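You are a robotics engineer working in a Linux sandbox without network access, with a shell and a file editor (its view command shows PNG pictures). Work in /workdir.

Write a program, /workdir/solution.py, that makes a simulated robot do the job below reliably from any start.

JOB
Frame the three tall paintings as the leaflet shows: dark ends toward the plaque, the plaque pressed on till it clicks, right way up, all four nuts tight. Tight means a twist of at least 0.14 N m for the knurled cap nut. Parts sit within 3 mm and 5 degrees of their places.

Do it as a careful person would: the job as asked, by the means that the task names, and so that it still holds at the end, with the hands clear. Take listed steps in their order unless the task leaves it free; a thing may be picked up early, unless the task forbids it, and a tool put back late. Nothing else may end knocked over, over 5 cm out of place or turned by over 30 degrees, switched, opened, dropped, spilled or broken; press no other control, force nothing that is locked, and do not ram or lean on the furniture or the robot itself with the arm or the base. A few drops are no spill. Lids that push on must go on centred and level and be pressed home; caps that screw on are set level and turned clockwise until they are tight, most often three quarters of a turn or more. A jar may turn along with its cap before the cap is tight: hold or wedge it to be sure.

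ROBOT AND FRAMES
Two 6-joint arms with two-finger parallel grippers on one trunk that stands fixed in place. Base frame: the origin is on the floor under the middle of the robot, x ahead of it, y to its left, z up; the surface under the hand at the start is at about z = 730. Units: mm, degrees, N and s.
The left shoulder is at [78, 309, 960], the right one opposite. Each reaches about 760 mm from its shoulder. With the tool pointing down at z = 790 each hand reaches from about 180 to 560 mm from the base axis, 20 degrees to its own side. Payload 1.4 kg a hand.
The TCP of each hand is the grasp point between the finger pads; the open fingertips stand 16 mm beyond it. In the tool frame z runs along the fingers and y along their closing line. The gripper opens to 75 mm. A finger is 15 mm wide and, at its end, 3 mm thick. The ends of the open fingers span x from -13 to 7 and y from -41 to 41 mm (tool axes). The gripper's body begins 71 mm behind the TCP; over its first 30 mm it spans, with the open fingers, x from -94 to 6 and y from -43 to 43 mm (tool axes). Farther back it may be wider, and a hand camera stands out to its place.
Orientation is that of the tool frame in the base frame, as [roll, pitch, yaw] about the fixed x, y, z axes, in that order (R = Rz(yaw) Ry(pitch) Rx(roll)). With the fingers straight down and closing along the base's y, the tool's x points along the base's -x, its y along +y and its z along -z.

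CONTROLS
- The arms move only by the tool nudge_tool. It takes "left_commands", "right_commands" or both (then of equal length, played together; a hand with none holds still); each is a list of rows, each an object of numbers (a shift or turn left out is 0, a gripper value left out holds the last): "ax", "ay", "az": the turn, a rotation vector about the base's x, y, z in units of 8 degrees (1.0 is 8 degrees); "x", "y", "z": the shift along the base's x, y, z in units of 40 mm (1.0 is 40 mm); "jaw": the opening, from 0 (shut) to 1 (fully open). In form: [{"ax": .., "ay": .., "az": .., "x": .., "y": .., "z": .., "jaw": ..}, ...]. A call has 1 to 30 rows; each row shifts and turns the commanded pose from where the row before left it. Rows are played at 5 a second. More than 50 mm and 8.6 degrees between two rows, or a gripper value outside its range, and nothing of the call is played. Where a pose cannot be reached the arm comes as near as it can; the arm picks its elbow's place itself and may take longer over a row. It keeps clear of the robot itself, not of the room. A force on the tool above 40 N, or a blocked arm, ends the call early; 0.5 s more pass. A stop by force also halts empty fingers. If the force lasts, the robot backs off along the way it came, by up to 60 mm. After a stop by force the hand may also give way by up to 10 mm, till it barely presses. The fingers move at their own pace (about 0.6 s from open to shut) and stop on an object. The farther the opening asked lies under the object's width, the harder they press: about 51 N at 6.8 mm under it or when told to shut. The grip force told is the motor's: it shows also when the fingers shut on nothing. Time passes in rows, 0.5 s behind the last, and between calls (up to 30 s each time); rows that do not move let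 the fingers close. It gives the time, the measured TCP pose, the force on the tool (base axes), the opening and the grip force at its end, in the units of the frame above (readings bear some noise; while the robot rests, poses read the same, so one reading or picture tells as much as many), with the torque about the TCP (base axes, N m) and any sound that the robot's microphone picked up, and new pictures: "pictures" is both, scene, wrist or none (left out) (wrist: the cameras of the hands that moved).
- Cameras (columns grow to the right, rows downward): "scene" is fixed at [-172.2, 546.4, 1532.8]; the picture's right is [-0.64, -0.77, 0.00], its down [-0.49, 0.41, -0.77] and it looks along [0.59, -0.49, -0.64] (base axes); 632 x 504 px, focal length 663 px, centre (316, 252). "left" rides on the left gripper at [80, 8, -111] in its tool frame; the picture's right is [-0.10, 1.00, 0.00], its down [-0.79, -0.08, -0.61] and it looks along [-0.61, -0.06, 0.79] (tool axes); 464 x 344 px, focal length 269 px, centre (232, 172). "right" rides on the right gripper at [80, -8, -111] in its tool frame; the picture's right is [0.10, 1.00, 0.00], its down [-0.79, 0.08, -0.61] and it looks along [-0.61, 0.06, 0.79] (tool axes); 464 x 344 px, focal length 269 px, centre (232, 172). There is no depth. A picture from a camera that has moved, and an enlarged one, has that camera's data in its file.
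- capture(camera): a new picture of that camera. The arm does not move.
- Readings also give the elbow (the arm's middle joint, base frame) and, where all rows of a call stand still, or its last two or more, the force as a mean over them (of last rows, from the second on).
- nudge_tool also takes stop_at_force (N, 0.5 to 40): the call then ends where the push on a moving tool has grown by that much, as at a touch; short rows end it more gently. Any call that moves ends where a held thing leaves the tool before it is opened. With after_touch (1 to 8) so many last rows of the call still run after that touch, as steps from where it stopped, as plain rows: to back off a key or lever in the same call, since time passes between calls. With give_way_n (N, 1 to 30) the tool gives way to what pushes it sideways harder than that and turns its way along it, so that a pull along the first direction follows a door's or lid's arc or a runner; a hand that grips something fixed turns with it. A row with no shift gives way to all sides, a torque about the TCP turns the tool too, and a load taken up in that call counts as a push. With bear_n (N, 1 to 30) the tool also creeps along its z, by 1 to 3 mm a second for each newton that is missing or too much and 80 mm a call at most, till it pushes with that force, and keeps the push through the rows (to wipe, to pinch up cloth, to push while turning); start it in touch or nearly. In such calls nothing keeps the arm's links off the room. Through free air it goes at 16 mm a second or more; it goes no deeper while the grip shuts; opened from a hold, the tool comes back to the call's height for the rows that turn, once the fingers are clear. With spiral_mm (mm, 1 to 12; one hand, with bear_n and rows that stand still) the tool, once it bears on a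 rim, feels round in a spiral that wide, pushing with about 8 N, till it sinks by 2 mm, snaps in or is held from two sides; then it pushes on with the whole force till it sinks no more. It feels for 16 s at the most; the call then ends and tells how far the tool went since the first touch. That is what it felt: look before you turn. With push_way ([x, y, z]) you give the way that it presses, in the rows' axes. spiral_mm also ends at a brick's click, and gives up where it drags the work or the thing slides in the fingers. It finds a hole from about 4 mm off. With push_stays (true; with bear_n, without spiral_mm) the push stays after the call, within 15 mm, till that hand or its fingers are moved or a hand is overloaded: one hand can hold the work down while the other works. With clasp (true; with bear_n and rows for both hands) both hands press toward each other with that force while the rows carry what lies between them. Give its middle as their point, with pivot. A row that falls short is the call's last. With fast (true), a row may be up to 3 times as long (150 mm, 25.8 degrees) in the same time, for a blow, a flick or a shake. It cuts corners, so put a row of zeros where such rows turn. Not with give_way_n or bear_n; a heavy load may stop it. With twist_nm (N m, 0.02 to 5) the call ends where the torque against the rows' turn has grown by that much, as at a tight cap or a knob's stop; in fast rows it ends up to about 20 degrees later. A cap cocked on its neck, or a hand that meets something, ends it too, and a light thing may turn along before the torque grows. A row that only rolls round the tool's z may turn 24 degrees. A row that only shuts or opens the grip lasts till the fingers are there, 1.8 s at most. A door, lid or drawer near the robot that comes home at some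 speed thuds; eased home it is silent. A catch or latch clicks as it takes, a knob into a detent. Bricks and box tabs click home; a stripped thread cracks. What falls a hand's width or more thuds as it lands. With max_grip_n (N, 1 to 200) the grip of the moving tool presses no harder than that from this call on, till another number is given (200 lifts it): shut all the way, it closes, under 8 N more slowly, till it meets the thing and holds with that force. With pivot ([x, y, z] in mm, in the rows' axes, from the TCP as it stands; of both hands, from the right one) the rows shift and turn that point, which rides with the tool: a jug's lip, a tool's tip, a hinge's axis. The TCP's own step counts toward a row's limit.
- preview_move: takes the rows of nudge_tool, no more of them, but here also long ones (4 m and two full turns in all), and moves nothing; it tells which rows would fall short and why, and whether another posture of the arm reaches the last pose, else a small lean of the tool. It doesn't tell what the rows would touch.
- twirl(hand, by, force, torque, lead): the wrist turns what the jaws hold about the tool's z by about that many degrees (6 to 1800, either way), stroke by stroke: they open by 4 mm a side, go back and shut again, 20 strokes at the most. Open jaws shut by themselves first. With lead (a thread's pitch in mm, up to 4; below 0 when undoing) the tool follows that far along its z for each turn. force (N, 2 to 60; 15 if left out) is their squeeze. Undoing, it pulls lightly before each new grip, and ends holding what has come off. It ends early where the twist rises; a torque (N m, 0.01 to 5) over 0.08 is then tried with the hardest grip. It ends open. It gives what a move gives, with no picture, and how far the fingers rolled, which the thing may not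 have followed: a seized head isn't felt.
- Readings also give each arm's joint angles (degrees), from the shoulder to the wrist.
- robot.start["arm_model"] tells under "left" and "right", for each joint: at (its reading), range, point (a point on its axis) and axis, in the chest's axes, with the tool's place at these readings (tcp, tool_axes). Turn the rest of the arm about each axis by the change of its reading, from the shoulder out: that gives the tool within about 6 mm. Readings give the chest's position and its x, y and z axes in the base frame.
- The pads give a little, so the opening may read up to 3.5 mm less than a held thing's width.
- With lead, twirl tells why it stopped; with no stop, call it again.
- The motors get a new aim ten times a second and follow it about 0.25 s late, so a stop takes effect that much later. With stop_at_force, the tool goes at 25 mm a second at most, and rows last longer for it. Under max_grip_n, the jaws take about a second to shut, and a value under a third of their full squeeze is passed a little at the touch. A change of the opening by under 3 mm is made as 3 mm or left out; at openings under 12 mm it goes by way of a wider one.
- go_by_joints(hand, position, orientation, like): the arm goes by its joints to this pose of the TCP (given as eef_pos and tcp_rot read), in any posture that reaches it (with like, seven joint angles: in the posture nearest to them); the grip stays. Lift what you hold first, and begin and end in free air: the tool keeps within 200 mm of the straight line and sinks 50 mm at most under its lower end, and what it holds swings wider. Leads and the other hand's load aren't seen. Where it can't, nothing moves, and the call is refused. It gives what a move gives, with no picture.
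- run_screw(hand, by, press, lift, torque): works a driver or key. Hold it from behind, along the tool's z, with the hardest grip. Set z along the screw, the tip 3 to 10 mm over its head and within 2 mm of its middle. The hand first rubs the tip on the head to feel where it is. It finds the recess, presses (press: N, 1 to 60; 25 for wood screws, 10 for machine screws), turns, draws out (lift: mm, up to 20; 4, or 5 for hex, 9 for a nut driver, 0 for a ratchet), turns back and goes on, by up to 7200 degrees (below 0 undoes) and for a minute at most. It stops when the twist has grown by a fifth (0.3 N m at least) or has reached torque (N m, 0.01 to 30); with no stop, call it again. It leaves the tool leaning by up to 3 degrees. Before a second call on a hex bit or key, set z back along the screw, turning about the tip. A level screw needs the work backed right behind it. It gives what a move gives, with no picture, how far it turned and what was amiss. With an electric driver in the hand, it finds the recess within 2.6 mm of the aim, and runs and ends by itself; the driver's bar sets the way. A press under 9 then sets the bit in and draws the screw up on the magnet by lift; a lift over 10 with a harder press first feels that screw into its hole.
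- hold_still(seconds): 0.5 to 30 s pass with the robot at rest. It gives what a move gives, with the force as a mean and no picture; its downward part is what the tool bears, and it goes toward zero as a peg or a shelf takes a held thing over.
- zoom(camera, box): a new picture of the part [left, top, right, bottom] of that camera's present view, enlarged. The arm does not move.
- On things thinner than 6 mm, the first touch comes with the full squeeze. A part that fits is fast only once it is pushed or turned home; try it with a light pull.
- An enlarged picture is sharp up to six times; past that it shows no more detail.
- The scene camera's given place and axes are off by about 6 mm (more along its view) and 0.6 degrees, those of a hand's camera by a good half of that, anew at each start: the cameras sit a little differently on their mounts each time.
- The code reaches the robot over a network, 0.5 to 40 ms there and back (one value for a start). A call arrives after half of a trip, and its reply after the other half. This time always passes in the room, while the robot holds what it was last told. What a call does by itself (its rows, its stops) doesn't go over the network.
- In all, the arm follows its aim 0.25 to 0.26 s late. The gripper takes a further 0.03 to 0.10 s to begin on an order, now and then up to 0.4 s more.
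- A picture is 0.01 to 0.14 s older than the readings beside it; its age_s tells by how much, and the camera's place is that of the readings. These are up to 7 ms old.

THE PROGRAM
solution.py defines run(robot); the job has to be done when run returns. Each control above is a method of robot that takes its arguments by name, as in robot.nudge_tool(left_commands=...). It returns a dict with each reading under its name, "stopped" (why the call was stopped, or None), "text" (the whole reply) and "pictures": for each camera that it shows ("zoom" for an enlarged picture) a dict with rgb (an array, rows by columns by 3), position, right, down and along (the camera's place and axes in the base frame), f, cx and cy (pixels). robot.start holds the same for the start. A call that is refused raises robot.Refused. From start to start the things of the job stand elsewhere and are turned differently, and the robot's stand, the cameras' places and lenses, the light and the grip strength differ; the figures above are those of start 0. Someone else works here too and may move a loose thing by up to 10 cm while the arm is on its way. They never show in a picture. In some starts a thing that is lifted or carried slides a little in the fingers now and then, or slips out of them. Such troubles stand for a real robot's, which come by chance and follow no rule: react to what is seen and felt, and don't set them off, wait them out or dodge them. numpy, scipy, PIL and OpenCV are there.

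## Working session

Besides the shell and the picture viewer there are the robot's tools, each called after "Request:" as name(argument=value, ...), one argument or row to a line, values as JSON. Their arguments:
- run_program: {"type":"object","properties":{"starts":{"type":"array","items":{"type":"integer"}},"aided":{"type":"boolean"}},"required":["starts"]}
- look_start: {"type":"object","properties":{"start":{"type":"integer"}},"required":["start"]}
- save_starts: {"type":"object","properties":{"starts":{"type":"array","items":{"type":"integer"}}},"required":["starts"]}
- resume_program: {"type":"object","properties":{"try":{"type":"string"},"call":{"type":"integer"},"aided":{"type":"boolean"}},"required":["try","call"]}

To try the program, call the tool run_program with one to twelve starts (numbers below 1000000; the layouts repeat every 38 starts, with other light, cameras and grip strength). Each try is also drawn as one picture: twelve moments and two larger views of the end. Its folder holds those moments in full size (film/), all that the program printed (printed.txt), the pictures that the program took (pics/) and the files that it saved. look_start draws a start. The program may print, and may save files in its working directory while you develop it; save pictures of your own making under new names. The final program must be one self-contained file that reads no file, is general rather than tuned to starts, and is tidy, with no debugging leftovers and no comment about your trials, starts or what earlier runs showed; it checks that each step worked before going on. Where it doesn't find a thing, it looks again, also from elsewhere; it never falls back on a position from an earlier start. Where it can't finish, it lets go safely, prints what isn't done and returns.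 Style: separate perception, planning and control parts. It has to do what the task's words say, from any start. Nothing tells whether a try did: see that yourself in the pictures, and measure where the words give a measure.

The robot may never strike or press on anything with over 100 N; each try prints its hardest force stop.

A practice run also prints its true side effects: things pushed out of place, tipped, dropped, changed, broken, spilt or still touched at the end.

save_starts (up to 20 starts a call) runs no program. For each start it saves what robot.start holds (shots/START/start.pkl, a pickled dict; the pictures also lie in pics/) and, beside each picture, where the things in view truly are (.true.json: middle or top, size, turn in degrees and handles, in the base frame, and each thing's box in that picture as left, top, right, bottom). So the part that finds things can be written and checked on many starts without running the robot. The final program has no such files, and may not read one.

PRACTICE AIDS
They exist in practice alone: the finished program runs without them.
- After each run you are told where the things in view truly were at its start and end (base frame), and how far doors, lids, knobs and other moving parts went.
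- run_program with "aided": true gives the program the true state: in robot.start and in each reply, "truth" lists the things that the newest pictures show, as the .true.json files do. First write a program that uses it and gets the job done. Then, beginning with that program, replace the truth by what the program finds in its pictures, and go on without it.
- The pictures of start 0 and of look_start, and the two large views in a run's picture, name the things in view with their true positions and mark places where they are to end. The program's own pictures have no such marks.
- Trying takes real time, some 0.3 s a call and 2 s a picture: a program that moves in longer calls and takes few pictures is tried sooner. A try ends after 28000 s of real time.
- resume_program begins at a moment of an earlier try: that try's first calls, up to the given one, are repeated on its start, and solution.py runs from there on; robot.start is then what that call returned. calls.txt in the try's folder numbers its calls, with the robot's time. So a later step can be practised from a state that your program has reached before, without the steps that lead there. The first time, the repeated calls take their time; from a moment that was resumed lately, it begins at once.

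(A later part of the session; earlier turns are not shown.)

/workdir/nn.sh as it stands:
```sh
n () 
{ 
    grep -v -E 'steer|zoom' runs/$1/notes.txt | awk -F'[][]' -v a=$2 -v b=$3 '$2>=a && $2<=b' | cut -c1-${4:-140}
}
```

View /workdir/v/a.png

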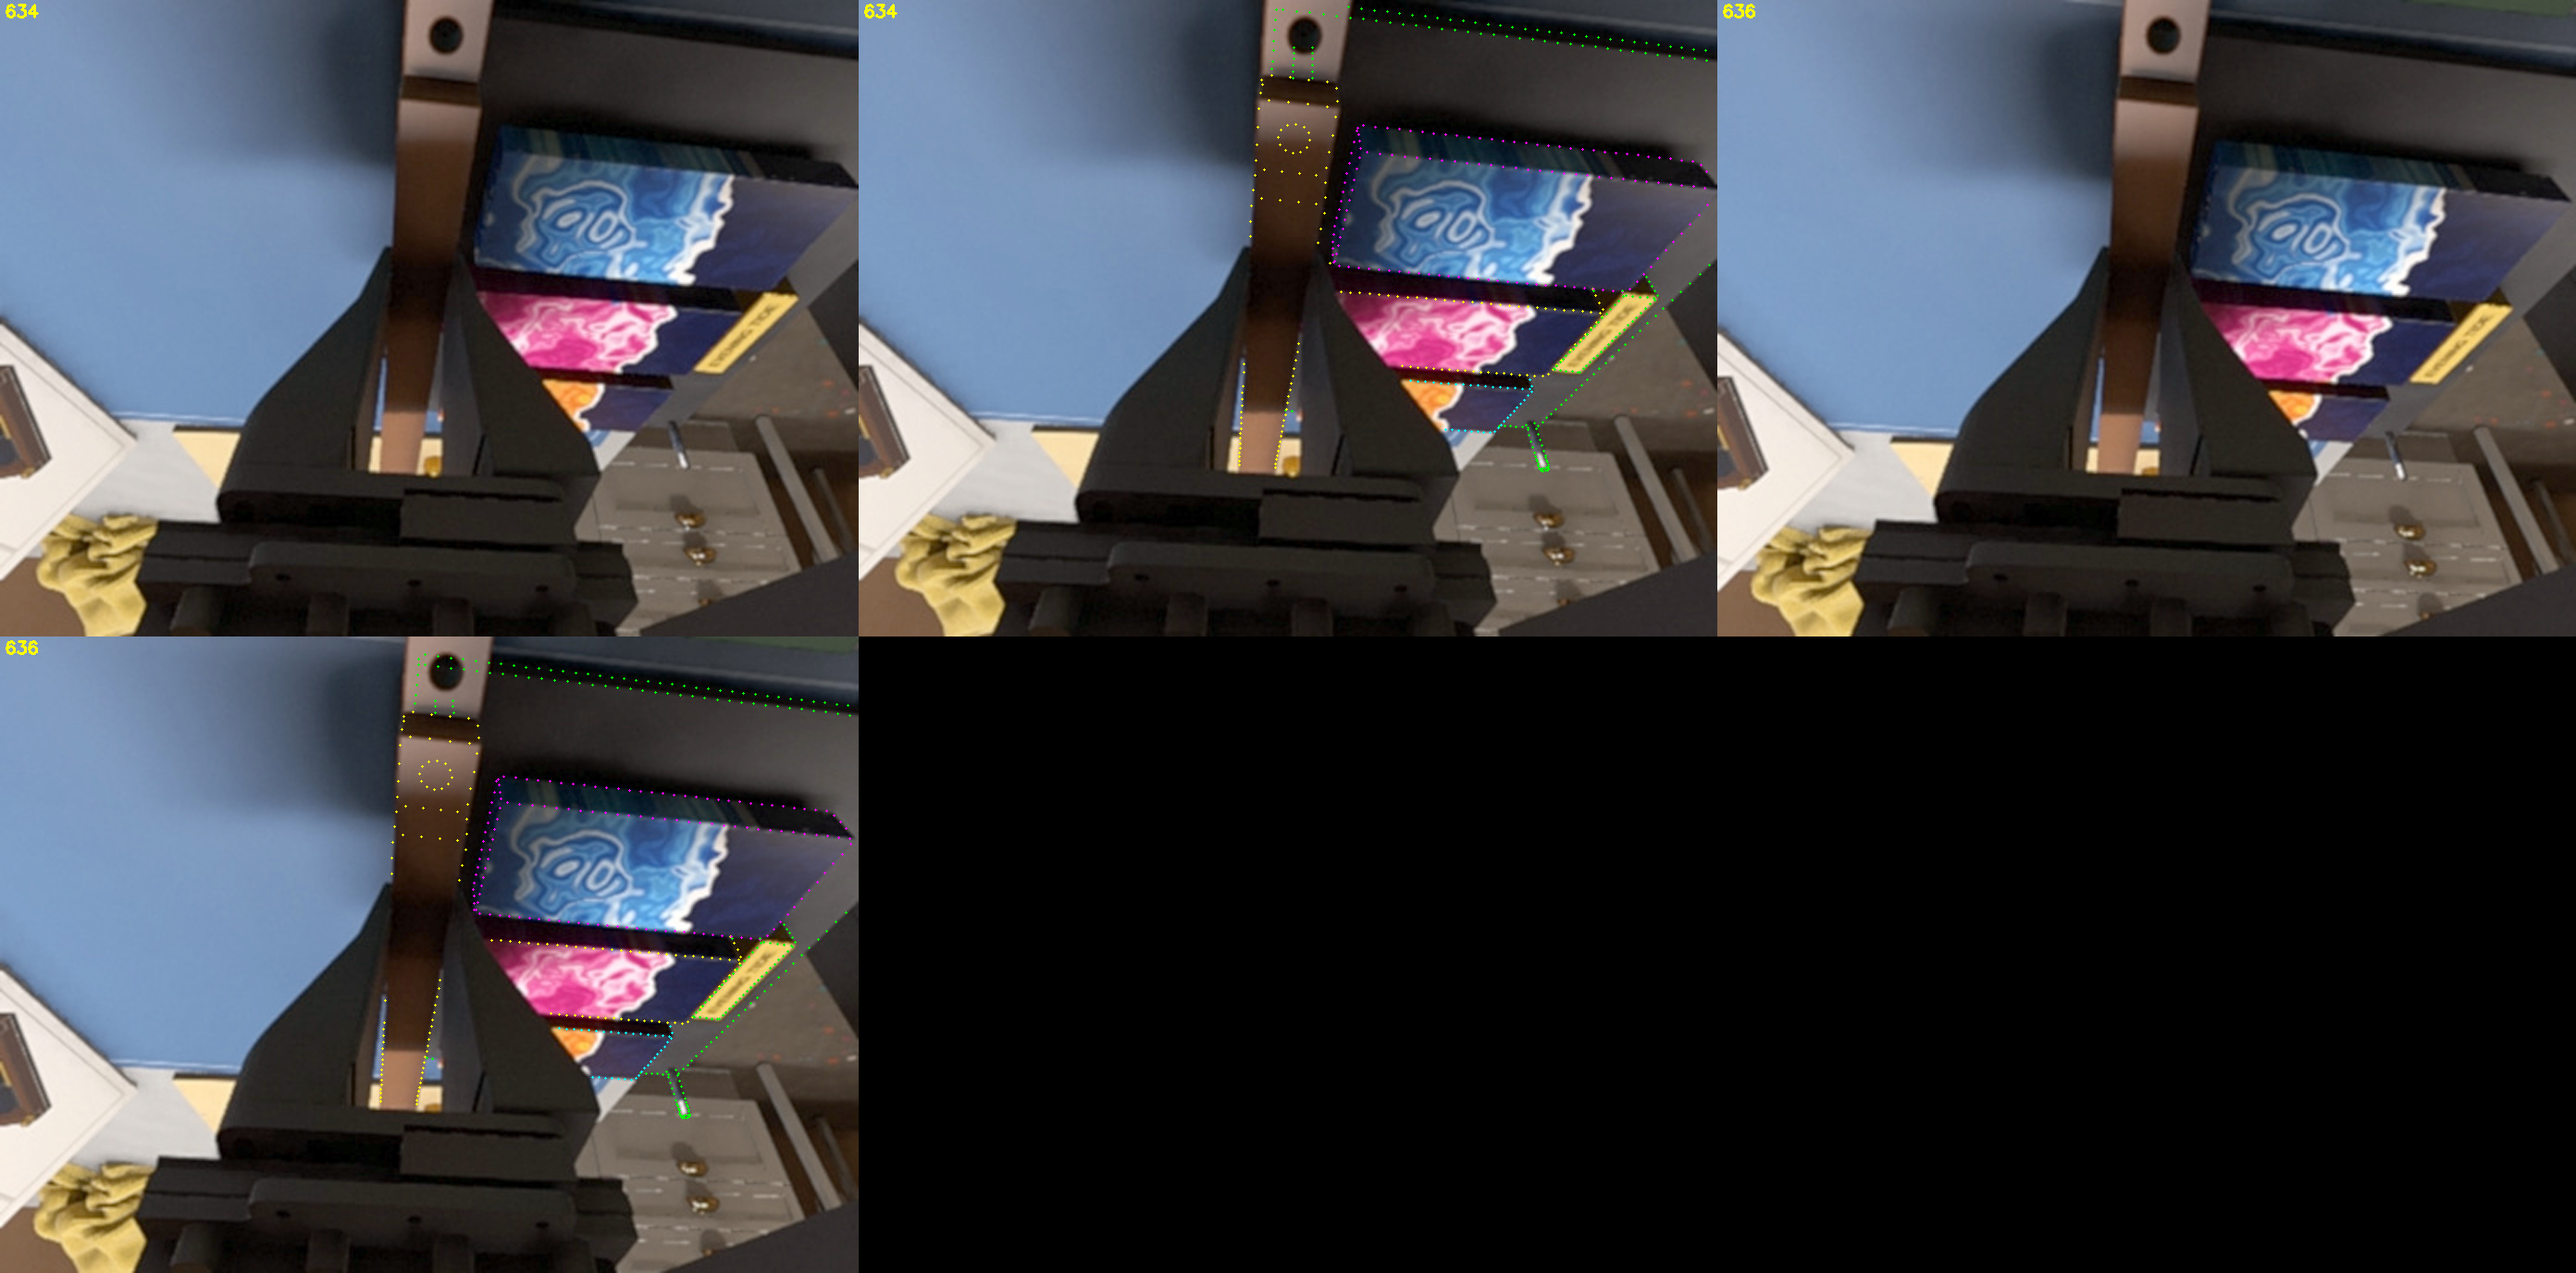

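```bash
cd /workdir && source nn.sh; n 035_start106 497 585 170; n 035_start106 962 1081 130 | grep -v align; n 035_start106 1081 1130 130; cat src/c_track.py
```

```text
[497] seated? 0.57 [ 0.12 -0.18  0.4   0.3  -0.29 -0.87]
[497] CHECKPOINT plaque t 615.0 cpu 43.63
[506] examine long rail [526.9  215.5  750.18] 0.39 1 0.22 0.52 0.88 [527.09 220.84 735.6 ]
[510]    jumped long rail 0.11 0.6 [ 0.28  7.69 -0.72  0.16  0.08 -0.06]
[510] examine long rail [527.68 222.54 750.08] 0.38 2 0.55 0.57 0.68 [533.12 222.79 738.94]
[514] examine long rail [527.66 222.2  750.18] 0.33 3 0.59 0.62 0.3 [532.89 222.58 738.4 ]
[514]    ground long rail [0.39 0.08 0.27]
[514] ===== long rail left False 3.41 32.0 0 [362. 136. 730.] 0.0
[518] follow 0.46 [ 1.06  0.14  0.36 -0.02 -0.27 -0.07]
[520] follow 0.56 [ 0.82  0.16  0.33 -0.06 -0.3  -0.12]
[522] follow 0.57 [ 0.63  0.24  0.3  -0.07 -0.33 -0.16]
[526] follow 0.53 [ 0.32  0.26  0.29 -0.12 -0.37 -0.12]
[532] lifted 0.45  [0.54 0.32 0.51 0.06]
[539] set down [-2.07  0.51  0.36  0.31  0.57 -0.18]
[549] examine long rail [360.97 136.39 741.24] 0.28 1 0.67 0.72 0.78 [362.38 134.05 727.02]
[553] examine long rail [360.97 136.55 740.97] 0.49 2 0.67 0.69 1.61 [360.54 131.24 730.38]
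[557] examine long rail [360.87 136.66 741.02] 0.12 3 0.6 0.62 0.37 [360.59 132.09 729.81]
[557]    ground long rail [0.98 0.1  0.06]
[557] ===== long rail right True 0.66 32.0 -8 [ 511.32 -145.5   740.26] 0.03
[566] follow 0.62 [-0.32 -0.33 -0.02 -0.01  0.03  0.04]
[568] follow 0.64 [-0.45 -0.33 -0.02 -0.06  0.03  0.  ]
[570] follow 0.67 [-0.51 -0.37 -0.05 -0.09  0.05  0.06]
[574] follow 0.62 [-0.54 -0.18 -0.04 -0.15  0.06  0.09]
[580] lifted 0.59  [-0.02  0.61  1.82  0.08]
[585] over 0.46 [-0.55 -2.8  47.8  -0.86 -0.84  0.6 ] [0.47 1.08 2.53 0.06]
[962] set down [ 1.54  0.58  4.21  0.52 -0.22 -0.3 ]
[980] examine long rail [522.33 263.82 750.18] 0.61 1 0.65 0.68 0.98 [523.97 263.37 734.83]
[984] examine long rail [522.12 263.92 750.16] 0.54 2 0.72 0.72 1.02 [522.17 264.31 738.53]
[984]    ground long rail [-0.16  0.5   0.19]
[984] ===== long rail left False 4.8 32.0 -16 [ 434.12 -146.2   763.32] 0.03
[988] follow 0.75 [ 0.11 -0.15  0.02  0.02 -0.02 -0.01]
[990] follow 0.73 [ 0.14  0.02  0.01  0.04 -0.02  0.01]
[992] follow 0.74 [ 0.19  0.02  0.01  0.05 -0.04  0.07]
[994] follow 0.73 [ 0.2   0.07 -0.01  0.07 -0.04  0.12]
[1000] lifted 0.73  [-1.55  0.3  -0.73 -0.25]
[1007] set down [-0.47  1.74  1.06  0.2  -0.06  0.1 ]
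[1022] examine long rail [ 435.37 -142.91  774.24] 0.52 1 0.79 0.81 1.2 [ 436.   -143.23  761.19]
[1026] examine long rail [ 435.05 -143.06  774.26] 0.59 2 0.7 0.71 1.0 [ 434.85 -143.46  762.42]
[1026] ===== long rail right True 0.75 32.0 -8 [ 512.77 -145.5   740.27] 0.04
[1030] follow 0.65 [-0.13 -0.06  0.07  0.05 -0.12  0.04]
[1032] follow 0.65 [-0.21 -0.1   0.04  0.08 -0.17  0.06]
[1034] follow 0.65 [-0.25 -0.12 -0.    0.11 -0.15  0.11]
[1037] follow 0.68 [-0.27 -0.25 -0.06  0.15 -0.16  0.1 ]
[1043] lifted 0.74  [ 0.33 -0.19  0.11 -0.58]
[1048] over 0.71 [-1.93 -3.38 50.31 -0.34  0.08  0.31] [ 0.18 -0.37  0.03 -0.63]
[1064] landed 0.8 [ 0.66 -0.75 27.91 -0.97 -0.57 -0.05] [ 0.43  0.77  0.62 -0.49]
[1066] sink 0.82 [ 0.28  0.37 17.8  -0.03 -0.35 -0.08] [ 0.46  0.99  0.73 -0.47]
[1068] sink 0.8 [-0.24  0.41  5.55 -0.05 -0.39 -0.04] [ 0.46  1.11  0.77 -0.45]
[1070] sink 0.81 [-0.02  0.03  0.77  0.13 -0.39 -0.07] [ 0.53  1.26  0.9  -0.43]
[1081] seated? 0.76 [-0.2  -0.31 -0.06  0.26  0.25 -0.18]
[1081] CHECKPOINT long rail t 1379.9 cpu 77.0
[1081] seated? 0.76 [-0.2  -0.31 -0.06  0.26  0.25 -0.18]
[1081] CHECKPOINT long rail t 1379.9 cpu 77.0
[1090] examine long rail [358.61 135.74 743.92] 1.64 1 0.64 0.71 0.91 [360.16 130.87 728.21]
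[1094] examine long rail [358.77 135.73 743.18] 1.58 2 0.65 0.68 1.47 [359.26 130.93 730.24]
[1098] examine long rail [358.88 135.37 742.9 ] 0.38 3 0.59 0.59 0.38 [358.68 137.72 730.55]
[1098]    ground long rail [-0.9  -0.04  0.37]
[1098] ===== long rail left True 0.47 32.0 -8 [ 332.09 -147.83  740.37] 0.05
[1102] follow 0.65 [-0.24 -0.12  0.11 -0.03  0.03 -0.02]
[1104] follow 0.58 [-0.26 -0.22  0.09 -0.03  0.02  0.09]
[1107] follow 0.63 [-0.32 -0.38  0.05 -0.04  0.08  0.13]
[1110] follow 0.54 [-0.34 -0.47  0.03 -0.06  0.15  0.13]
[1116] lifted 0.49  [-0.94 -1.41 -0.72  0.18]
[1121] over 0.53 [-3.38  0.87 49.94 -0.08  0.89 -0.18] [-0.94 -1.02 -0.54  0.21]
[1123] align 0.53 [-2.09  1.1  44.67  0.06  0.49 -0.21] [-0.99 -0.92 -0.54  0.22]
[1128] align 0.53 [ 2.19  1.82 39.38 -0.07 -0.2   0.08] [-1.04 -0.81 -0.51  0.22]


# ======================================================================
# Perception: fitting a shape's edges to pictures
# ======================================================================


class View:
    """A wrist picture with the arm's state when it was taken. World.aim gives it its camera pose, T."""

    def __init__(self, hand, picture, joints, lag, opening, mount):
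        self.hand, self.joints, self.lag, self.opening = hand, joints, lag, opening
        self.rgb = np.asarray(picture['rgb'], np.float32)
        self.f, self.centre = picture['f'], np.array([picture['cx'], picture['cy']]) - 0.5
        self.size = np.array(self.rgb.shape[1::-1])
        self.mask_hand(mount)

    def mask_hand(self, mount):
        """Marks what the hand hides, given the camera's pose on it."""
        self.T, self.clear = mount, np.ones(self.rgb.shape[:2], np.uint8)
        fingers = finger_sections(self.opening)
        for piece in [PALM] + [finger[k:k + 2].reshape(-1, 3) for finger in fingers for k in range(len(finger) - 1)]:
            cv2.fillConvexPoly(self.clear, cv2.convexHull(self.project(piece)[0].round().astype(np.int32)), 0)
        self.clear = cv2.erode(self.clear, np.ones((int(self.f / 70) | 1,) * 2))

    def project(self, points):
        c = (points - self.T[:3, 3]) @ self.T[:3, :3]
        return self.centre + self.f * c[..., :2] / np.maximum(c[..., 2:], 1.0), c[..., 2]

    def shows(self, points):
        """Which points lie inside the picture and not behind the hand."""
        uv, depth = self.project(points)
        inside = ((uv >= 3) & (uv <= self.size - 4)).all(axis=-1) & (depth > 30)
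        pixel = np.clip(uv, 0, self.size - 1).round().astype(int)
        return inside & (self.clear[pixel[..., 1], pixel[..., 0]] > 0)

    def sample(self, uv, image=None):
        uv = np.asarray(uv, np.float32)
        return cv2.remap(self.rgb if image is None else image, uv[..., 0], uv[..., 1], cv2.INTER_LINEAR,
                         borderMode=cv2.BORDER_REPLICATE)


def edge_candidates(view, uv, normal, reach, keep=4):
    """Offsets (pixels along normal) and strengths of the colour edges near the points uv."""
    steps = np.arange(-reach - 2, reach + 3)
    line = uv[:, None] + steps[:, None] * normal[:, None]
    tangent = (normal @ [[0, 1], [-1, 0]])[:, None]
    strips = [view.sample(line + k * tangent) for k in (-2, -1, 0, 1, 2)]
    profile = sum(strips) / 5
    across = np.linalg.norm(profile[:, 2:] - profile[:, :-2], axis=2) / 2
    along = np.linalg.norm(strips[4] + strips[3] - strips[1] - strips[0], axis=2)[:, 2:-2] / 6
    before, here, after = across[:, :-2], across[:, 1:-1], across[:, 2:]
    floor = 2.0 + 0.035 * np.linalg.norm(profile, axis=2)[:, 2:-2]
    strength = np.where((here > before) & (here >= after), here ** 2 / (here ** 2 + floor ** 2 + 6 * along ** 2), 0)
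    offset = steps[2:-2] + 0.5 * (before - after) / np.minimum(before - 2 * here + after, -1e-6)
    best = np.argsort(-strength, axis=1)[:, :keep]
    return np.take_along_axis(offset, best, 1), np.take_along_axis(strength, best, 1)


def unhidden(view, points, bodies):
    """Which points the view shows past the bodies, a list of (shape, pose)."""
    shown = view.shows(points)
    for shape, T in bodies:
        if shown.any():
            back = inv(T)
            shown[shown] = ~shape.hides(apply(back, points[shown]), apply(back, view.T[:3, 3]))
    return shown


def visible_edges(view, shape, T, others):
    """Pixels and picture normals of the shape's edge points, and how far a step of T moves them along these."""
    points, tangents = shape.edges(apply(inv(T), view.T[:3, 3]))
    points, tangents = apply(T, points), tangents @ T[:3, :3].T
    uv, depth = view.project(points)
    run = view.project(points + 0.1 * tangents)[0] - uv
    length = np.linalg.norm(run, axis=1)
    keep = unhidden(view, points, [(shape, T)] + others) & (length * depth > 0.02 * view.f)
    normal = (run[keep] / length[keep, None]) @ [[0, -1], [1, 0]]
    slope = np.c_[normal, -(normal * (uv[keep] - view.centre)).sum(1) / view.f]
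    gradient = slope * (view.f / depth[keep, None]) @ view.T[:3, :3].T
    return uv[keep], normal, np.c_[gradient, np.radians(np.cross(points[keep] - T[:3, 3], gradient))]


def settle(J, offset, strength, steps, pull, info, widths):
    """Moves each trial step towards the nearest agreement with the edges, through ever narrower tolerances."""
    outer = (J[:, :, None] * J[:, None]).reshape(len(J), 36)
    for width in widths:
        miss = offset[None] - (steps @ J.T)[:, :, None]
        share = strength * np.exp(-0.5 * (miss / width) ** 2)
        total = share.sum(2)
        weight = 0.5 / (total + 0.15) / width ** 2
        H = ((total * weight) @ outer).reshape(-1, 6, 6) + info
        b = ((share * miss).sum(2) * weight) @ J - (steps + pull) @ info
        steps = steps + np.linalg.solve(H, b[..., None])[..., 0]
    miss = offset[None] - (steps @ J.T)[:, :, None]
    return steps, (strength * np.exp(-0.5 * (miss / widths[-1]) ** 2)).max(2), H


class Fit(NamedTuple):
    T: np.ndarray
    cov: np.ndarray
    match: float
    count: int


def fit_edges(views, shape, start, cov, others):
    """The pose near start, within about cov, at which the shape's edges lie on those in the views."""
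    info, T = np.linalg.inv(cov), start
    for stage in range(3):
        edges = [(view, *visible_edges(view, shape, T, others)) for view in views]
        edges = [e for e in edges if len(e[1]) >= 6]
        if not edges:
            return Fit(start, cov, 0.0, 0)
        J = np.concatenate([e[3] for e in edges])
        doubt = np.sqrt(((J @ cov) * J).sum(1).max()) if stage == 0 else 0.0
        reach = int(np.clip(2.5 * doubt, 5, 45))
        found = [edge_candidates(view, uv, normal, reach, 4 if reach < 20 else 6) for view, uv, normal, _ in edges]
        offset, strength = (np.concatenate(part) for part in zip(*found))
        steps, widths = np.zeros((1, 6)), (1.5, 1, 1)
        if doubt > 1:
            trials = np.random.default_rng(0).multivariate_normal(np.zeros(6), cov, int(min(8 * doubt, 100)))
            steps, widths = np.r_[steps, trials], np.geomspace(np.clip(doubt / 2, 1.5, 6), 1.3, 8)
            few = slice(None, None, len(J) // 250 + 1)
            J, offset, strength = J[few], offset[few], strength[few]
        pull = step_between(start, T)
        steps, match, H = settle(J, offset, strength, steps, pull, info, widths)
        best = (match.sum(1) - 0.5 * (((steps + pull) @ info) * (steps + pull)).sum(1)).argmax()
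        T = moved(T, steps[best])
    return Fit(T, np.linalg.inv(H[best]), float(match[best].mean()), len(J))
```

```bash
cd /workdir && cat src/e_find.py
```

```text
# ======================================================================
# Perception: finding things by colour and size on a map of the table
# ======================================================================

MAP_STEP = 2.0
MAP_X, MAP_Y = np.meshgrid(np.arange(170, 800, MAP_STEP), np.arange(-680, 680, MAP_STEP), indexing='ij')
IN_REACH = np.hypot(MAP_X - 60, np.abs(MAP_Y) - 300) < 650

# Hue and its tolerance (degrees), least and most saturation, least texture; all on logarithms of the colours.
COLOURS = {'cleat': (59, 10, 0.25, 0.7, 0), 'orange painting': (60, 20, 0.15, 2, 0.04),
           'pink painting': (-30, 15, 0.15, 3, 0.03), 'blue painting': (-146, 20, 0.12, 2, 0.06),
           'dark end': (-98, 22, 0.08, 1, 0), 'rail': (37, 11, 0.17, 0.65, 0),
           'plaque': (75, 8, 0.55, 2, 0.06), 'nut': (77, 10, 0.3, 3, 0.25), 'rag': (85, 20, 0.5, 9, 0), 'mat': (-137, 15, 0.2, 0.6, 0),
           'green tray': (142, 22, 0.18, 0.6, 0), 'yellow tray': (66, 10, 0.25, 0.5, 0)}
LEAST_INK = 0.055
RESTING_SPREAD = {'nut': (3, 3, 4, 3, 3, 0.1),
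                  'long rail': (5, 3, 4, 7, 1.5, 2), 'short rail': (5, 3, 4, 7, 1.5, 2)}


def soft_step(x, width):
    return np.clip(0.5 + x / width, 0, 1)


def family(kind):
    return 'rail' if kind.endswith('rail') else kind


def found_spread(kind):
    """The doubt about the pose of a part that has just been found or let go."""
    return (1.5, 1.5, 1.5) + {'nut': (2, 2, 0.1), 'rail': (2, 0.5, 0.5)}.get(family(kind), (1, 0.7, 1))


class TableMap:
    """The views laid together, from above, on a level plane."""

    def __init__(self, views, height, casts):
        points = np.dstack([MAP_X, MAP_Y, np.full_like(MAP_X, TABLE_Z + height)])
        total, weights = 0, 1e-9
        for view in views:
            logs = np.log(view.rgb + 8) - np.float32(casts.get(view.hand, 0))
            grey = logs.mean(2)
            texture = np.sqrt(np.maximum(cv2.blur(grey * grey, (7, 7)) - cv2.blur(grey, (7, 7)) ** 2, 0))
            ray = points - view.T[:3, 3]
            weight = view.shows(points) * (ray[..., 2] ** 2 / (ray ** 2).sum(2)) ** 6
            layers = np.dstack([logs, texture, view.rgb.max(2) > 244])
            total = total + view.sample(view.project(points)[0], layers) * weight[..., None]
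            weights = weights + weight
        red, green, blue, self.texture, self.glare = np.moveaxis(total / weights[..., None], 2, 0)
        self.hue = np.degrees(np.arctan2(green - blue, red - green))
        self.saturation, self.light = np.hypot(green - blue, red - green), (red + green + blue) / 3
        self.seen = weights > 1e-4

    def likeness(self, name):
        """From 0 to 1, how much each cell looks like that thing. Where it is overexposed, its hue is less certain."""
        if name == 'board':
            return self.seen * soft_step(0.25 - self.saturation, 0.1) * soft_step(4.9 - self.light, 0.3) * (1 - self.likeness('mat'))
        hue, tolerance, least, most, texture = COLOURS[name]
        like = (soft_step(tolerance + 30 * self.glare - np.abs(wrap(self.hue - hue)), tolerance / 2) * self.seen
                * soft_step(np.minimum(self.saturation - least, most - self.saturation), 0.1)
                * soft_step(self.texture - texture + 0.02, 0.04))
        if name == 'nut':
            rag = cv2.morphologyEx(np.uint8(self.likeness('rag') > 0.5), cv2.MORPH_OPEN, np.ones((16, 16)))
            return like * (1 - cv2.dilate(rag, np.ones((31, 31))))
        return np.maximum(like, self.likeness('dark end')) if name.endswith('painting') else like


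def footprint(shape, T, grow=0.0):
    """The cells of the map that lie under a shape."""
    corners = apply(T, shape.corners() + grow * np.sign(shape.corners()) * (1, 1, 0))[:, :2]
    cells = ((corners - (MAP_X[0, 0], MAP_Y[0, 0])) / MAP_STEP)[:, ::-1].round().astype(np.int32)
    return cv2.fillConvexPoly(np.zeros(MAP_X.shape, np.uint8), cv2.convexHull(cells), 1) > 0


def best_rectangles(likeness, length, width, count):
    """Places (score, x, y, yaw) of rectangles that are full of the likeness and have none around them."""
    side = int(np.hypot(*likeness.shape)) + 1
    middle = np.array(likeness.shape[::-1]) / 2
    inner = (int(width / MAP_STEP) | 1, int(length / MAP_STEP) | 1)
    outer = (inner[0] + 8, inner[1] + 8)
    best, yaws = np.zeros(likeness.shape, np.float32), np.zeros(likeness.shape)
    for yaw in np.arange(0, 180, np.clip(700 / length, 3, 10) if length != width else 180):
        M = cv2.getRotationMatrix2D(tuple(middle), -yaw, 1)
        M[:, 2] += side / 2 - middle
        turned = cv2.warpAffine(np.float32(likeness), M, (side, side))
        inside, whole = cv2.blur(turned, inner), cv2.blur(turned, outer)
        around = (whole * np.prod(outer) - inside * np.prod(inner)) / (np.prod(outer) - np.prod(inner))
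        score = cv2.warpAffine(inside - around, M, likeness.shape[::-1], flags=cv2.INTER_LINEAR | cv2.WARP_INVERSE_MAP)
        yaws[score > best] = yaw
        best = np.maximum(best, score)
    found = []
    while len(found) < count and best.max() > 0.2:
        cell = np.unravel_index(best.argmax(), best.shape)
        found.append((float(best[cell]), MAP_X[cell], MAP_Y[cell], yaws[cell]))
        best[footprint(Shape((length, width, 1)), flat_pose(*found[-1][1:3], 0, yaws[cell]), 4)] = 0
    return found


def resting_poses(kind, x, y, yaw, ground):
    """The ways in which a thing may lie with its middle about over x, y: its pose, the spread of that, and how odd it is."""
    size, heading = SHAPES[kind].size, rot(EZ * yaw)
    spread = np.array(RESTING_SPREAD.get(kind, (3, 3, 4, 0.7, 1, 3)), float)
    ways = [(heading, size[2], spread, 0)]
    if kind == 'nut':
        ways += [(rot(EZ * a) @ rot(EY * tilt), size[0], spread + (0, 0, 0, 9, 9, 0), 0.02)
                 for tilt in (30, 90) for a in range(0, 360, 45)] + [(rot(EY * 180), size[2], spread, 0.06)]
    elif family(kind) == 'rail':
        ways += [(heading @ rot(EX * roll), size[1], spread, 0.03) for roll in (90, -90)]
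        ways += [(heading @ rot(EX * 180), size[2], spread, 0.1), (heading, size[2] + 16, spread + (0, 0, 2, 0, 4, 0), 0.08)]
    else:
        ways += [(heading @ rot(turn), size[2] + 12, (4, 4, 6, 7, 5, 4), 0.08)
                 for turn in ((0, 0, 0), (16, 0, 0), (-16, 0, 0), (0, 11, 0), (0, -11, 0))]
    return [(pose((x, y, TABLE_Z + ground + height / 2) - R[:, 2] * size[2] / 2, R), spread, oddness)
            for R, height, spread, oddness in ways]


def spread_about_middle(kind, T, spread):
    G = lever(pose(apply(T, EZ * SHAPES[kind].size[2] / 2)), T) @ both(T[:3, :3])
    return G @ np.diag(np.square(spread)) @ G.T


def best_views(views, shape, T, count):
    """The views that show most of a shape, and largest."""
    def worth(view):
        return view.shows(apply(T, shape.points)).mean() / np.linalg.norm(view.T[:3, 3] - T[:3, 3])
    return [view for view in sorted(views, key=worth, reverse=True)[:count] if worth(view) > 0]


def dark_way(view, T):
    """Positive where the dark end of a painting at T lies at its negative x, negative where it lies at the other."""
    ends = [apply(T, grid(side * np.arange(34, 58, 4), range(-20, 21, 5), [16])) for side in (-1, 1)]
    if min(view.shows(end).mean() for end in ends) < 0.3:
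        return 0.0
    low, high = (np.log(view.sample(view.project(end[view.shows(end)])[0][None]).max(2) + 8).mean() for end in ends)
    return high - low


def title_ink(view, T):
    """Places along the top of a plaque at about T, and how dark the letters are there."""
    T = fit_edges([view], SHAPES['plaque'], T, spread_about_middle('plaque', T, (1, 1, 1, 0.5, 0.5, 1)), []).T
    xs, ys = np.arange(-28, 28, 0.25), np.arange(-1.5, 1.6, 0.5)
    uv = view.project(apply(T, grid(xs, ys, [14])))[0].reshape(len(xs), len(ys), 2)
    light = np.log(view.sample(uv).max(2) + 8)
    return xs, (cv2.morphologyEx(light, cv2.MORPH_CLOSE, np.ones((21, 1), np.uint8)) - light).mean(1)


def reading_way(view, T):
    """Positive where the title of a plaque at T reads along its x, negative where against it: the gap between its words tells."""
    xs, ink = title_ink(view, T)
    first, last = xs[ink >= 0.4 * np.percentile(ink, 95)][[0, -1]]
    if last - first < 44 or np.median(ink) < LEAST_INK:
        return 0.0
    before, after = (ink[np.abs((xs - first) / (last - first) - share) < 0.035].mean() for share in (0.33, 0.67))
    return (before - after) / (before + after + 0.02)


def title_side(views, T):
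    """A plaque's pose, rolled so that its top is the face that shows the title or, failing that, the one seen least."""
    def clue(T):
        facings = [unit(view.T[:3, 3] - T[:3, 3]) @ T[:3, 2] for view in views]
        return sum(facing * (np.median(title_ink(view, T)[1]) - LEAST_INK) for facing, view in zip(facings, views) if facing > 0.3)

    rolls = [T] + [T @ pose(EZ * 7, rot(EX * roll)) @ pose(-EZ * 7) for roll in (90, 180, 270)]
    return max((rolled for rolled in rolls if rolled[2, 2] > -0.5), key=clue)


def bore_vote(view, kind, T):
    """A gain in match where a nut at T would show its dark hole and does; a loss where it doesn't."""
    angles = np.radians(np.arange(0, 360, 22.5))
    inside, outside = (apply(T, radius * np.c_[np.cos(angles), np.sin(angles), 0 * angles]) for radius in (1.5, 5.5))
    if kind != 'nut' or unit(T[:3, 3] - view.T[:3, 3]) @ T[:3, 2] < 0.5 or not view.shows(outside).all():
        return 0.0
    dark, bright = (np.log(view.sample(view.project(ring)[0][None])[0, :, :2].sum(1) + 16) for ring in (inside, outside))
    return float(np.interp(np.percentile(bright - dark, 20), (0.45, 0.9), (-0.05, 0.3)))


def agreement(views, kind, T, others):
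    """How well a part at about T matches the views, which may disagree a little among themselves."""
    cov = spread_about_middle(kind, T, (0.7, 0.7, 0.7) + (1.5, 1.5, 0.1) if kind == 'nut' else (0.7, 0.7, 0.7, 0.5, 0.3, 0.3))
    fits = [fit_edges([view], SHAPES[kind], T, cov, others) for view in views]
    total = sum((fit.match + bore_vote(view, kind, fit.T)) * fit.count for view, fit in zip(views, fits))
    return total / max(sum(fit.count for fit in fits), 20)


def identify(views, kind, place, others, ground):
    """The way of lying, at a place on the map, that agrees best with the views: its match and its pose."""
    ways = resting_poses(kind, *place, ground)
    chosen = best_views(views, SHAPES[kind], ways[0][0], 4)
    fits = [(fit_edges(chosen, SHAPES[kind], T, spread_about_middle(kind, T, spread), others), oddness) for T, spread, oddness in ways]
    fits.sort(key=lambda way: way[1] - way[0].match - max((bore_vote(view, kind, way[0].T) for view in chosen), default=0))
    return max(((agreement(chosen, kind, fit.T, others) - oddness, fit.T) for fit, oddness in fits[:4]), key=lambda way: way[0])


def refit(world, views, thing, T):
    """Takes in that a loose part lies otherwise than was thought, at about T."""
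    world.put(thing, None, T, found_spread(thing.kind))
    world.absorb(views, [thing])


def orient(world, views, thing):
    """Turns a plaque's or a painting's frame to agree with its title or its dark end. Returns whether the views tell."""
    if thing.kind == 'plaque' and len(views) > 2 and (T := title_side(views, thing.T)) is not thing.T:
        refit(world, views, thing, T)
        note('rolled', tilt_of(thing.T), thing.middle)
    way = reading_way if thing.kind == 'plaque' else dark_way if thing.shape is PAINTING else None
    if way is None or tilt_of(thing.T) > 45:
        return True
    votes = sum(way(world.aim(view), thing.T) for view in views)
    note('votes', votes)
    if votes < -0.35:
        world.put(thing, None, thing.T @ flat_pose(0, 0, 0, 180), (1, 1, 0.5, 0.3, 0.3, 1))
    return abs(votes) > 0.35


def drop_double(world, views, thing):
    """Where a part has been found inside another, one of them is mistaken: forgets that which fits the views worse."""
    for other in world.loose_parts():
        if other is not thing and other.shape.distance(apply(inv(other.T), thing.middle[None])) < -2:
            world.things.remove(min(thing, other, key=lambda part: agreement(
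                best_views([world.aim(view) for view in views], part.shape, part.T, 4), part.kind, part.T, [])))
            return


def find_parts(world, views, wanted, area=True, grounds=(TRAY_TOP / 2,)):
    """Adds to the world those of the wanted kinds that lie in that area of the map, on something about so high."""
    wanted = list(wanted)
    for name in ('pink painting', 'blue painting', 'cleat', 'orange painting', 'rail', 'plaque', 'nut'):
        kinds, options, found = sorted({kind for kind in wanted if family(kind) == name}), [], []
        for ground in grounds if kinds else ():
            height = ground + 4 + 0.7 * SHAPES[kinds[0]].size[2] - 3 * (name == 'nut')
            likeness = TableMap([world.aim(view) for view in views], height, world.casts).likeness(name) * (area & world.table)
            if ground > TRAY_TOP:
                likeness *= np.any([footprint(thing.shape, thing.T, 15) for thing in world.things if thing.kind != 'nut'], axis=0)
            for thing in world.things[1:]:
                if thing.middle[2] > TABLE_Z + ground or family(thing.kind) == name:
                    likeness[footprint(thing.shape, thing.T, 1)] = 0
            for kind in kinds:
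                length, width = SHAPES[kind].size[:2]
                for score, *place in best_rectangles(likeness, length, width, sum(k in kinds for k in wanted) + 2):
                    match, T = identify(views, kind, place, world.bodies(), ground + 1)
                    options += [(score + 2 * match + length / 400, kind, T, likeness)] * (match > least_match(kind))
        free = np.ones(MAP_X.shape)
        for _, kind, T, likeness in sorted(options, key=lambda option: -option[0]):
            cells = footprint(SHAPES[kind], T, -2)
            if kind in wanted and (likeness * free)[cells].mean() > 0.25:
                wanted.remove(kind)
                found.append(world.add(kind, T, found_spread(kind)))
                free[cells] = 0
        world.absorb(views, found)
        for thing in found:
            drop_double(world, views, thing)


def find_fixtures(world, views):
    """Finds the mat, the trays and the bare table beside them by their colours. The leaflet stands at the mat's far end."""
    table = TableMap([world.aim(view) for view in views], TRAY_TOP, world.casts)
    covered = np.any([footprint(thing.shape, thing.T, 8) for thing in world.things], axis=0)
    for name, height in (('mat', 0), ('green tray', TRAY_TOP), ('yellow tray', TRAY_TOP)):
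        cells = cv2.morphologyEx(np.uint8((table.likeness(name) > 0.5) & ~covered), cv2.MORPH_OPEN, np.ones((3, 3)))
        count, labels = cv2.connectedComponents(cv2.dilate(cells, np.ones((21, 21), np.uint8)))
        if count < 2:
            return False
        cells = (cells > 0) & (labels == np.bincount(labels[cells > 0]).argmax())
        (x, y), size, yaw = cv2.minAreaRect(np.float32(np.c_[MAP_X[cells], MAP_Y[cells]]))
        world.fixtures[name] = block_shape((*np.subtract(size, height), height + 1), 1000), flat_pose(x, y, TABLE_Z - 1, yaw)
    shape, T = world.fixtures['mat']
    near = pose((apply(T, shape.corners())[:, 0].min(), T[1, 3], TABLE_Z))
    world.fixtures['leaflet'] = block_shape((100, 560, 400), 1000), near @ pose((400, 0, -10), rot(EY * 12))
    world.table = IN_REACH & (MAP_X > near[0, 3] - 45) & (np.abs(MAP_Y - near[1, 3]) < 570)
    rags = cv2.morphologyEx(np.uint8((table.saturation > 0.5) & ~covered), cv2.MORPH_OPEN, np.ones((15, 15)))
    beside = footprint(*world.fixtures['green tray'], 120) | footprint(*world.fixtures['yellow tray'], 120)
    world.bare = beside & table.seen & (np.abs(MAP_X - near[0, 3] - 140) < 155) & (cv2.dilate(rags, np.ones((51, 51))) == 0)
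    return True


def feel_ground(world, thing):
    """Where a part lies wholly on a tray or wholly on the table, takes in that it lies level and at that height."""
    T, points = thing.T, apply(thing.T, thing.shape.points)
    trays = [body for name, body in world.fixtures.items() if name.endswith('tray')]
    beyond = np.min([(np.abs(apply(inv(at), points)) - shape.size / 2)[:, :2].max(1) for shape, at in trays], axis=0)
    k = np.abs(T[2, :3]).argmax()
    ground = TABLE_Z + TRAY_TOP * (beyond.max() < 0)
    step = np.r_[0, 0, ground + thing.shape.size[k] / 2 - thing.middle[2], np.degrees(np.cross(T[:3, k] * np.sign(T[2, k]), EZ))]
    if (beyond.max() < 0 or beyond.min() > 4) and abs(step[2]) < 4 and np.linalg.norm(step[3:]) < (7 if thing.kind == 'nut' else 3):
        world.constrain(thing, step, (999, 999, 0.4, 0.3, 0.3, 999))
        note('   ground', thing.kind, step[2:5])


def colour_cast(views, board):
    """The colour that a camera gives to the grey board, as logarithms about their mean."""
    points = apply(board.T, grid(range(-100, 101, 10), range(-45, 90, 10), [BOARD_TOP]))
    logs = np.log(np.concatenate([view.sample(view.project(points)[0][None])[0][view.shows(points)] for view in views]) + 8)
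    return np.median(logs - logs.mean(1)[:, None], axis=0) if len(logs) else np.zeros(3)


def fit_board(world, views, T):
    """Puts the board near T and calibrates the arms on it. Returns how well it matches the views."""
    world.put(world.board, None, T, (12, 12, 0.15, 0.05, 0.05, 5))
    views = best_views([world.aim(view) for view in views], world.board.shape, T, 12)
    return match_of(world.absorb(views, world.assembly(), least=0.5).sum(0)) or 0


def find_board(world, views):
    """Finds the board, with whatever sits on it. Returns whether it was found."""
    table = TableMap([world.aim(view) for view in views], BOARD_TOP, world.casts)
    names = {family(thing.kind) for thing in world.assembly()}
    likeness, trials = np.max([table.likeness(name) for name in names], axis=0), [(0, None)]
    for _, x, y, yaw in best_rectangles(likeness, *world.board.shape.size[:2], 2):
        for turn in (0, 180, 90, 270):
            T = flat_pose(x, y, TABLE_Z, yaw + turn)
            if len(names) == 1 or abs(wrap(yaw + turn - yaw_of(world.board.T))) < 60:
                trials.append((fit_board(copy.deepcopy(world), views, T), T))
        if max(match for match, _ in trials) > 0.6:
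            break
    match, T = max(trials, key=lambda trial: trial[0])
    return match > 0.55 and fit_board(world, views, T) > 0.55
```

```bash
cd /workdir && cat an84.py lib41.py; grep -n -A22 "^def rail_shape" src/b_shapes.py; python3 pv.py 035_start106 506o 510o 514o 549o 553o 557o
```

```text
exec(open('lib41.py').read()); note=lambda *a:None
import sys
run,kind=sys.argv[1:3];ns=list(map(int,sys.argv[3:]))
L=pickle.load(open(f'runs/{run}/log.pkl','rb'));cks=sorted(int(re.findall(r'ck_(\d+)',p)[0]) for p in glob.glob(f'runs/{run}/ck_*.pkl'))
W=restore(f'runs/{run}/ck_{max(c for c in cks if c<ns[0])}.pkl').world
views=[]
for n in ns:
    v=viewat(W,L,n)
    t=max((t for t in W.loose_parts() if t.kind==kind),key=lambda t:unit(t.middle-v.T[:3,3])@v.T[:3,2])
    v0=viewat(W,L,n-1) if L[n][0]=='zoom' else None
    W.absorb([v0,v] if v0 else [v],W.loose_parts(),restless=True);views=[W.aim(x) for x in views+[v]];o=W.bodies(t)
    m,T=identify(views,kind,(*t.middle[:2],yaw_of(t.T)),o,lowest(kind,t.T)-TABLE_Z)
    print(n,round(tilt_of(t.T),1),round(agreement(views,kind,t.T,o),2),round(m,2),round(tilt_of(T),1),T[:3,3])
exec(open('/workdir/solution.py').read())
import glob,re
def pic(p): return {**p,'rgb':cv2.imdecode(np.frombuffer(p['png'],np.uint8),1)}
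def viewat(W,L,n):
    c,p=list(L[n][2]['pictures'].items())[0]; hand=L[n][1]['camera']; k=n
    while hand+'_eef_pos' not in L[k][2]: k-=1
    r=L[k][2]; q=inverse(hand,pose(r[hand+'_eef_pos'],Rotation.from_euler('xyz',r[hand+'_tcp_rot'],degrees=True).as_matrix()))
    return W.aim(View(hand,pic(p),q,np.zeros(6),r[hand+'_opening'],W.cameras[hand].local))
def nutsh(r,rs,rd):
    shape = Shape((19, 19, 16)); shape.post(0, 0, 0, 11, rs, 5); shape.ring(0, 0, 0, r, 24); shape.ring(0, 0, 0, 3.3, 10); shape.ring(0, 0, 11, r, 24)
    for a in np.radians(np.arange(10, 90, 10)): shape.turned.append((0, 0, 11 + 5 * np.sin(a), rd * np.cos(a), -rd / 5 * np.tan(a)))
    return shape
def plsh(i):
    s=block_shape((60,16,14),3); top=s.points[:,2]>13.9; s.points[top,:2]=np.clip(s.points[top,:2],(-30+i,-8+i),(30-i,8-i)); return s
149:def rail_shape(length, tabs_low):
150-    shape = Shape((length, 18, 24))
151-    end, lap = length / 2, length / 2 - 18.5
152-    full, cut = (0, 24) if tabs_low else (24, 0)
153-    shape.box((-lap, -9, 0), (lap, 9, 24))
154-    shape.box((-end, -9, min(full, 12)), (end, 9, max(full, 12)))
155-    half = [(end, full), (end, 12), (lap, 12), (lap, cut)]
156-    shape.prism(half + [(-x, z) for x, z in half[::-1]], 18, 5)
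157-    for x in (9 - end, end - 9):
158-        shape.ring(x, 0, max(full, 12), 3.85, 12)
159-        shape.ring(x, 0, min(full, 12), 3.85, 12)
160-    return shape
161-
162-
163-def nut_shape():
164-    shape = Shape((19, 19, 16))
165-    shape.post(0, 0, 0, 11, 9.4, 5)
166-    shape.dome(11, 8.7, 5)
167-    shape.ring(0, 0, 0.1, 9.4, 24)
168-    shape.ring(0, 0, 0.2, 3.2, 12)
169-    shape.ring(0, 0, 10.9, 9.4, 24)
170-    return shape
171-
```

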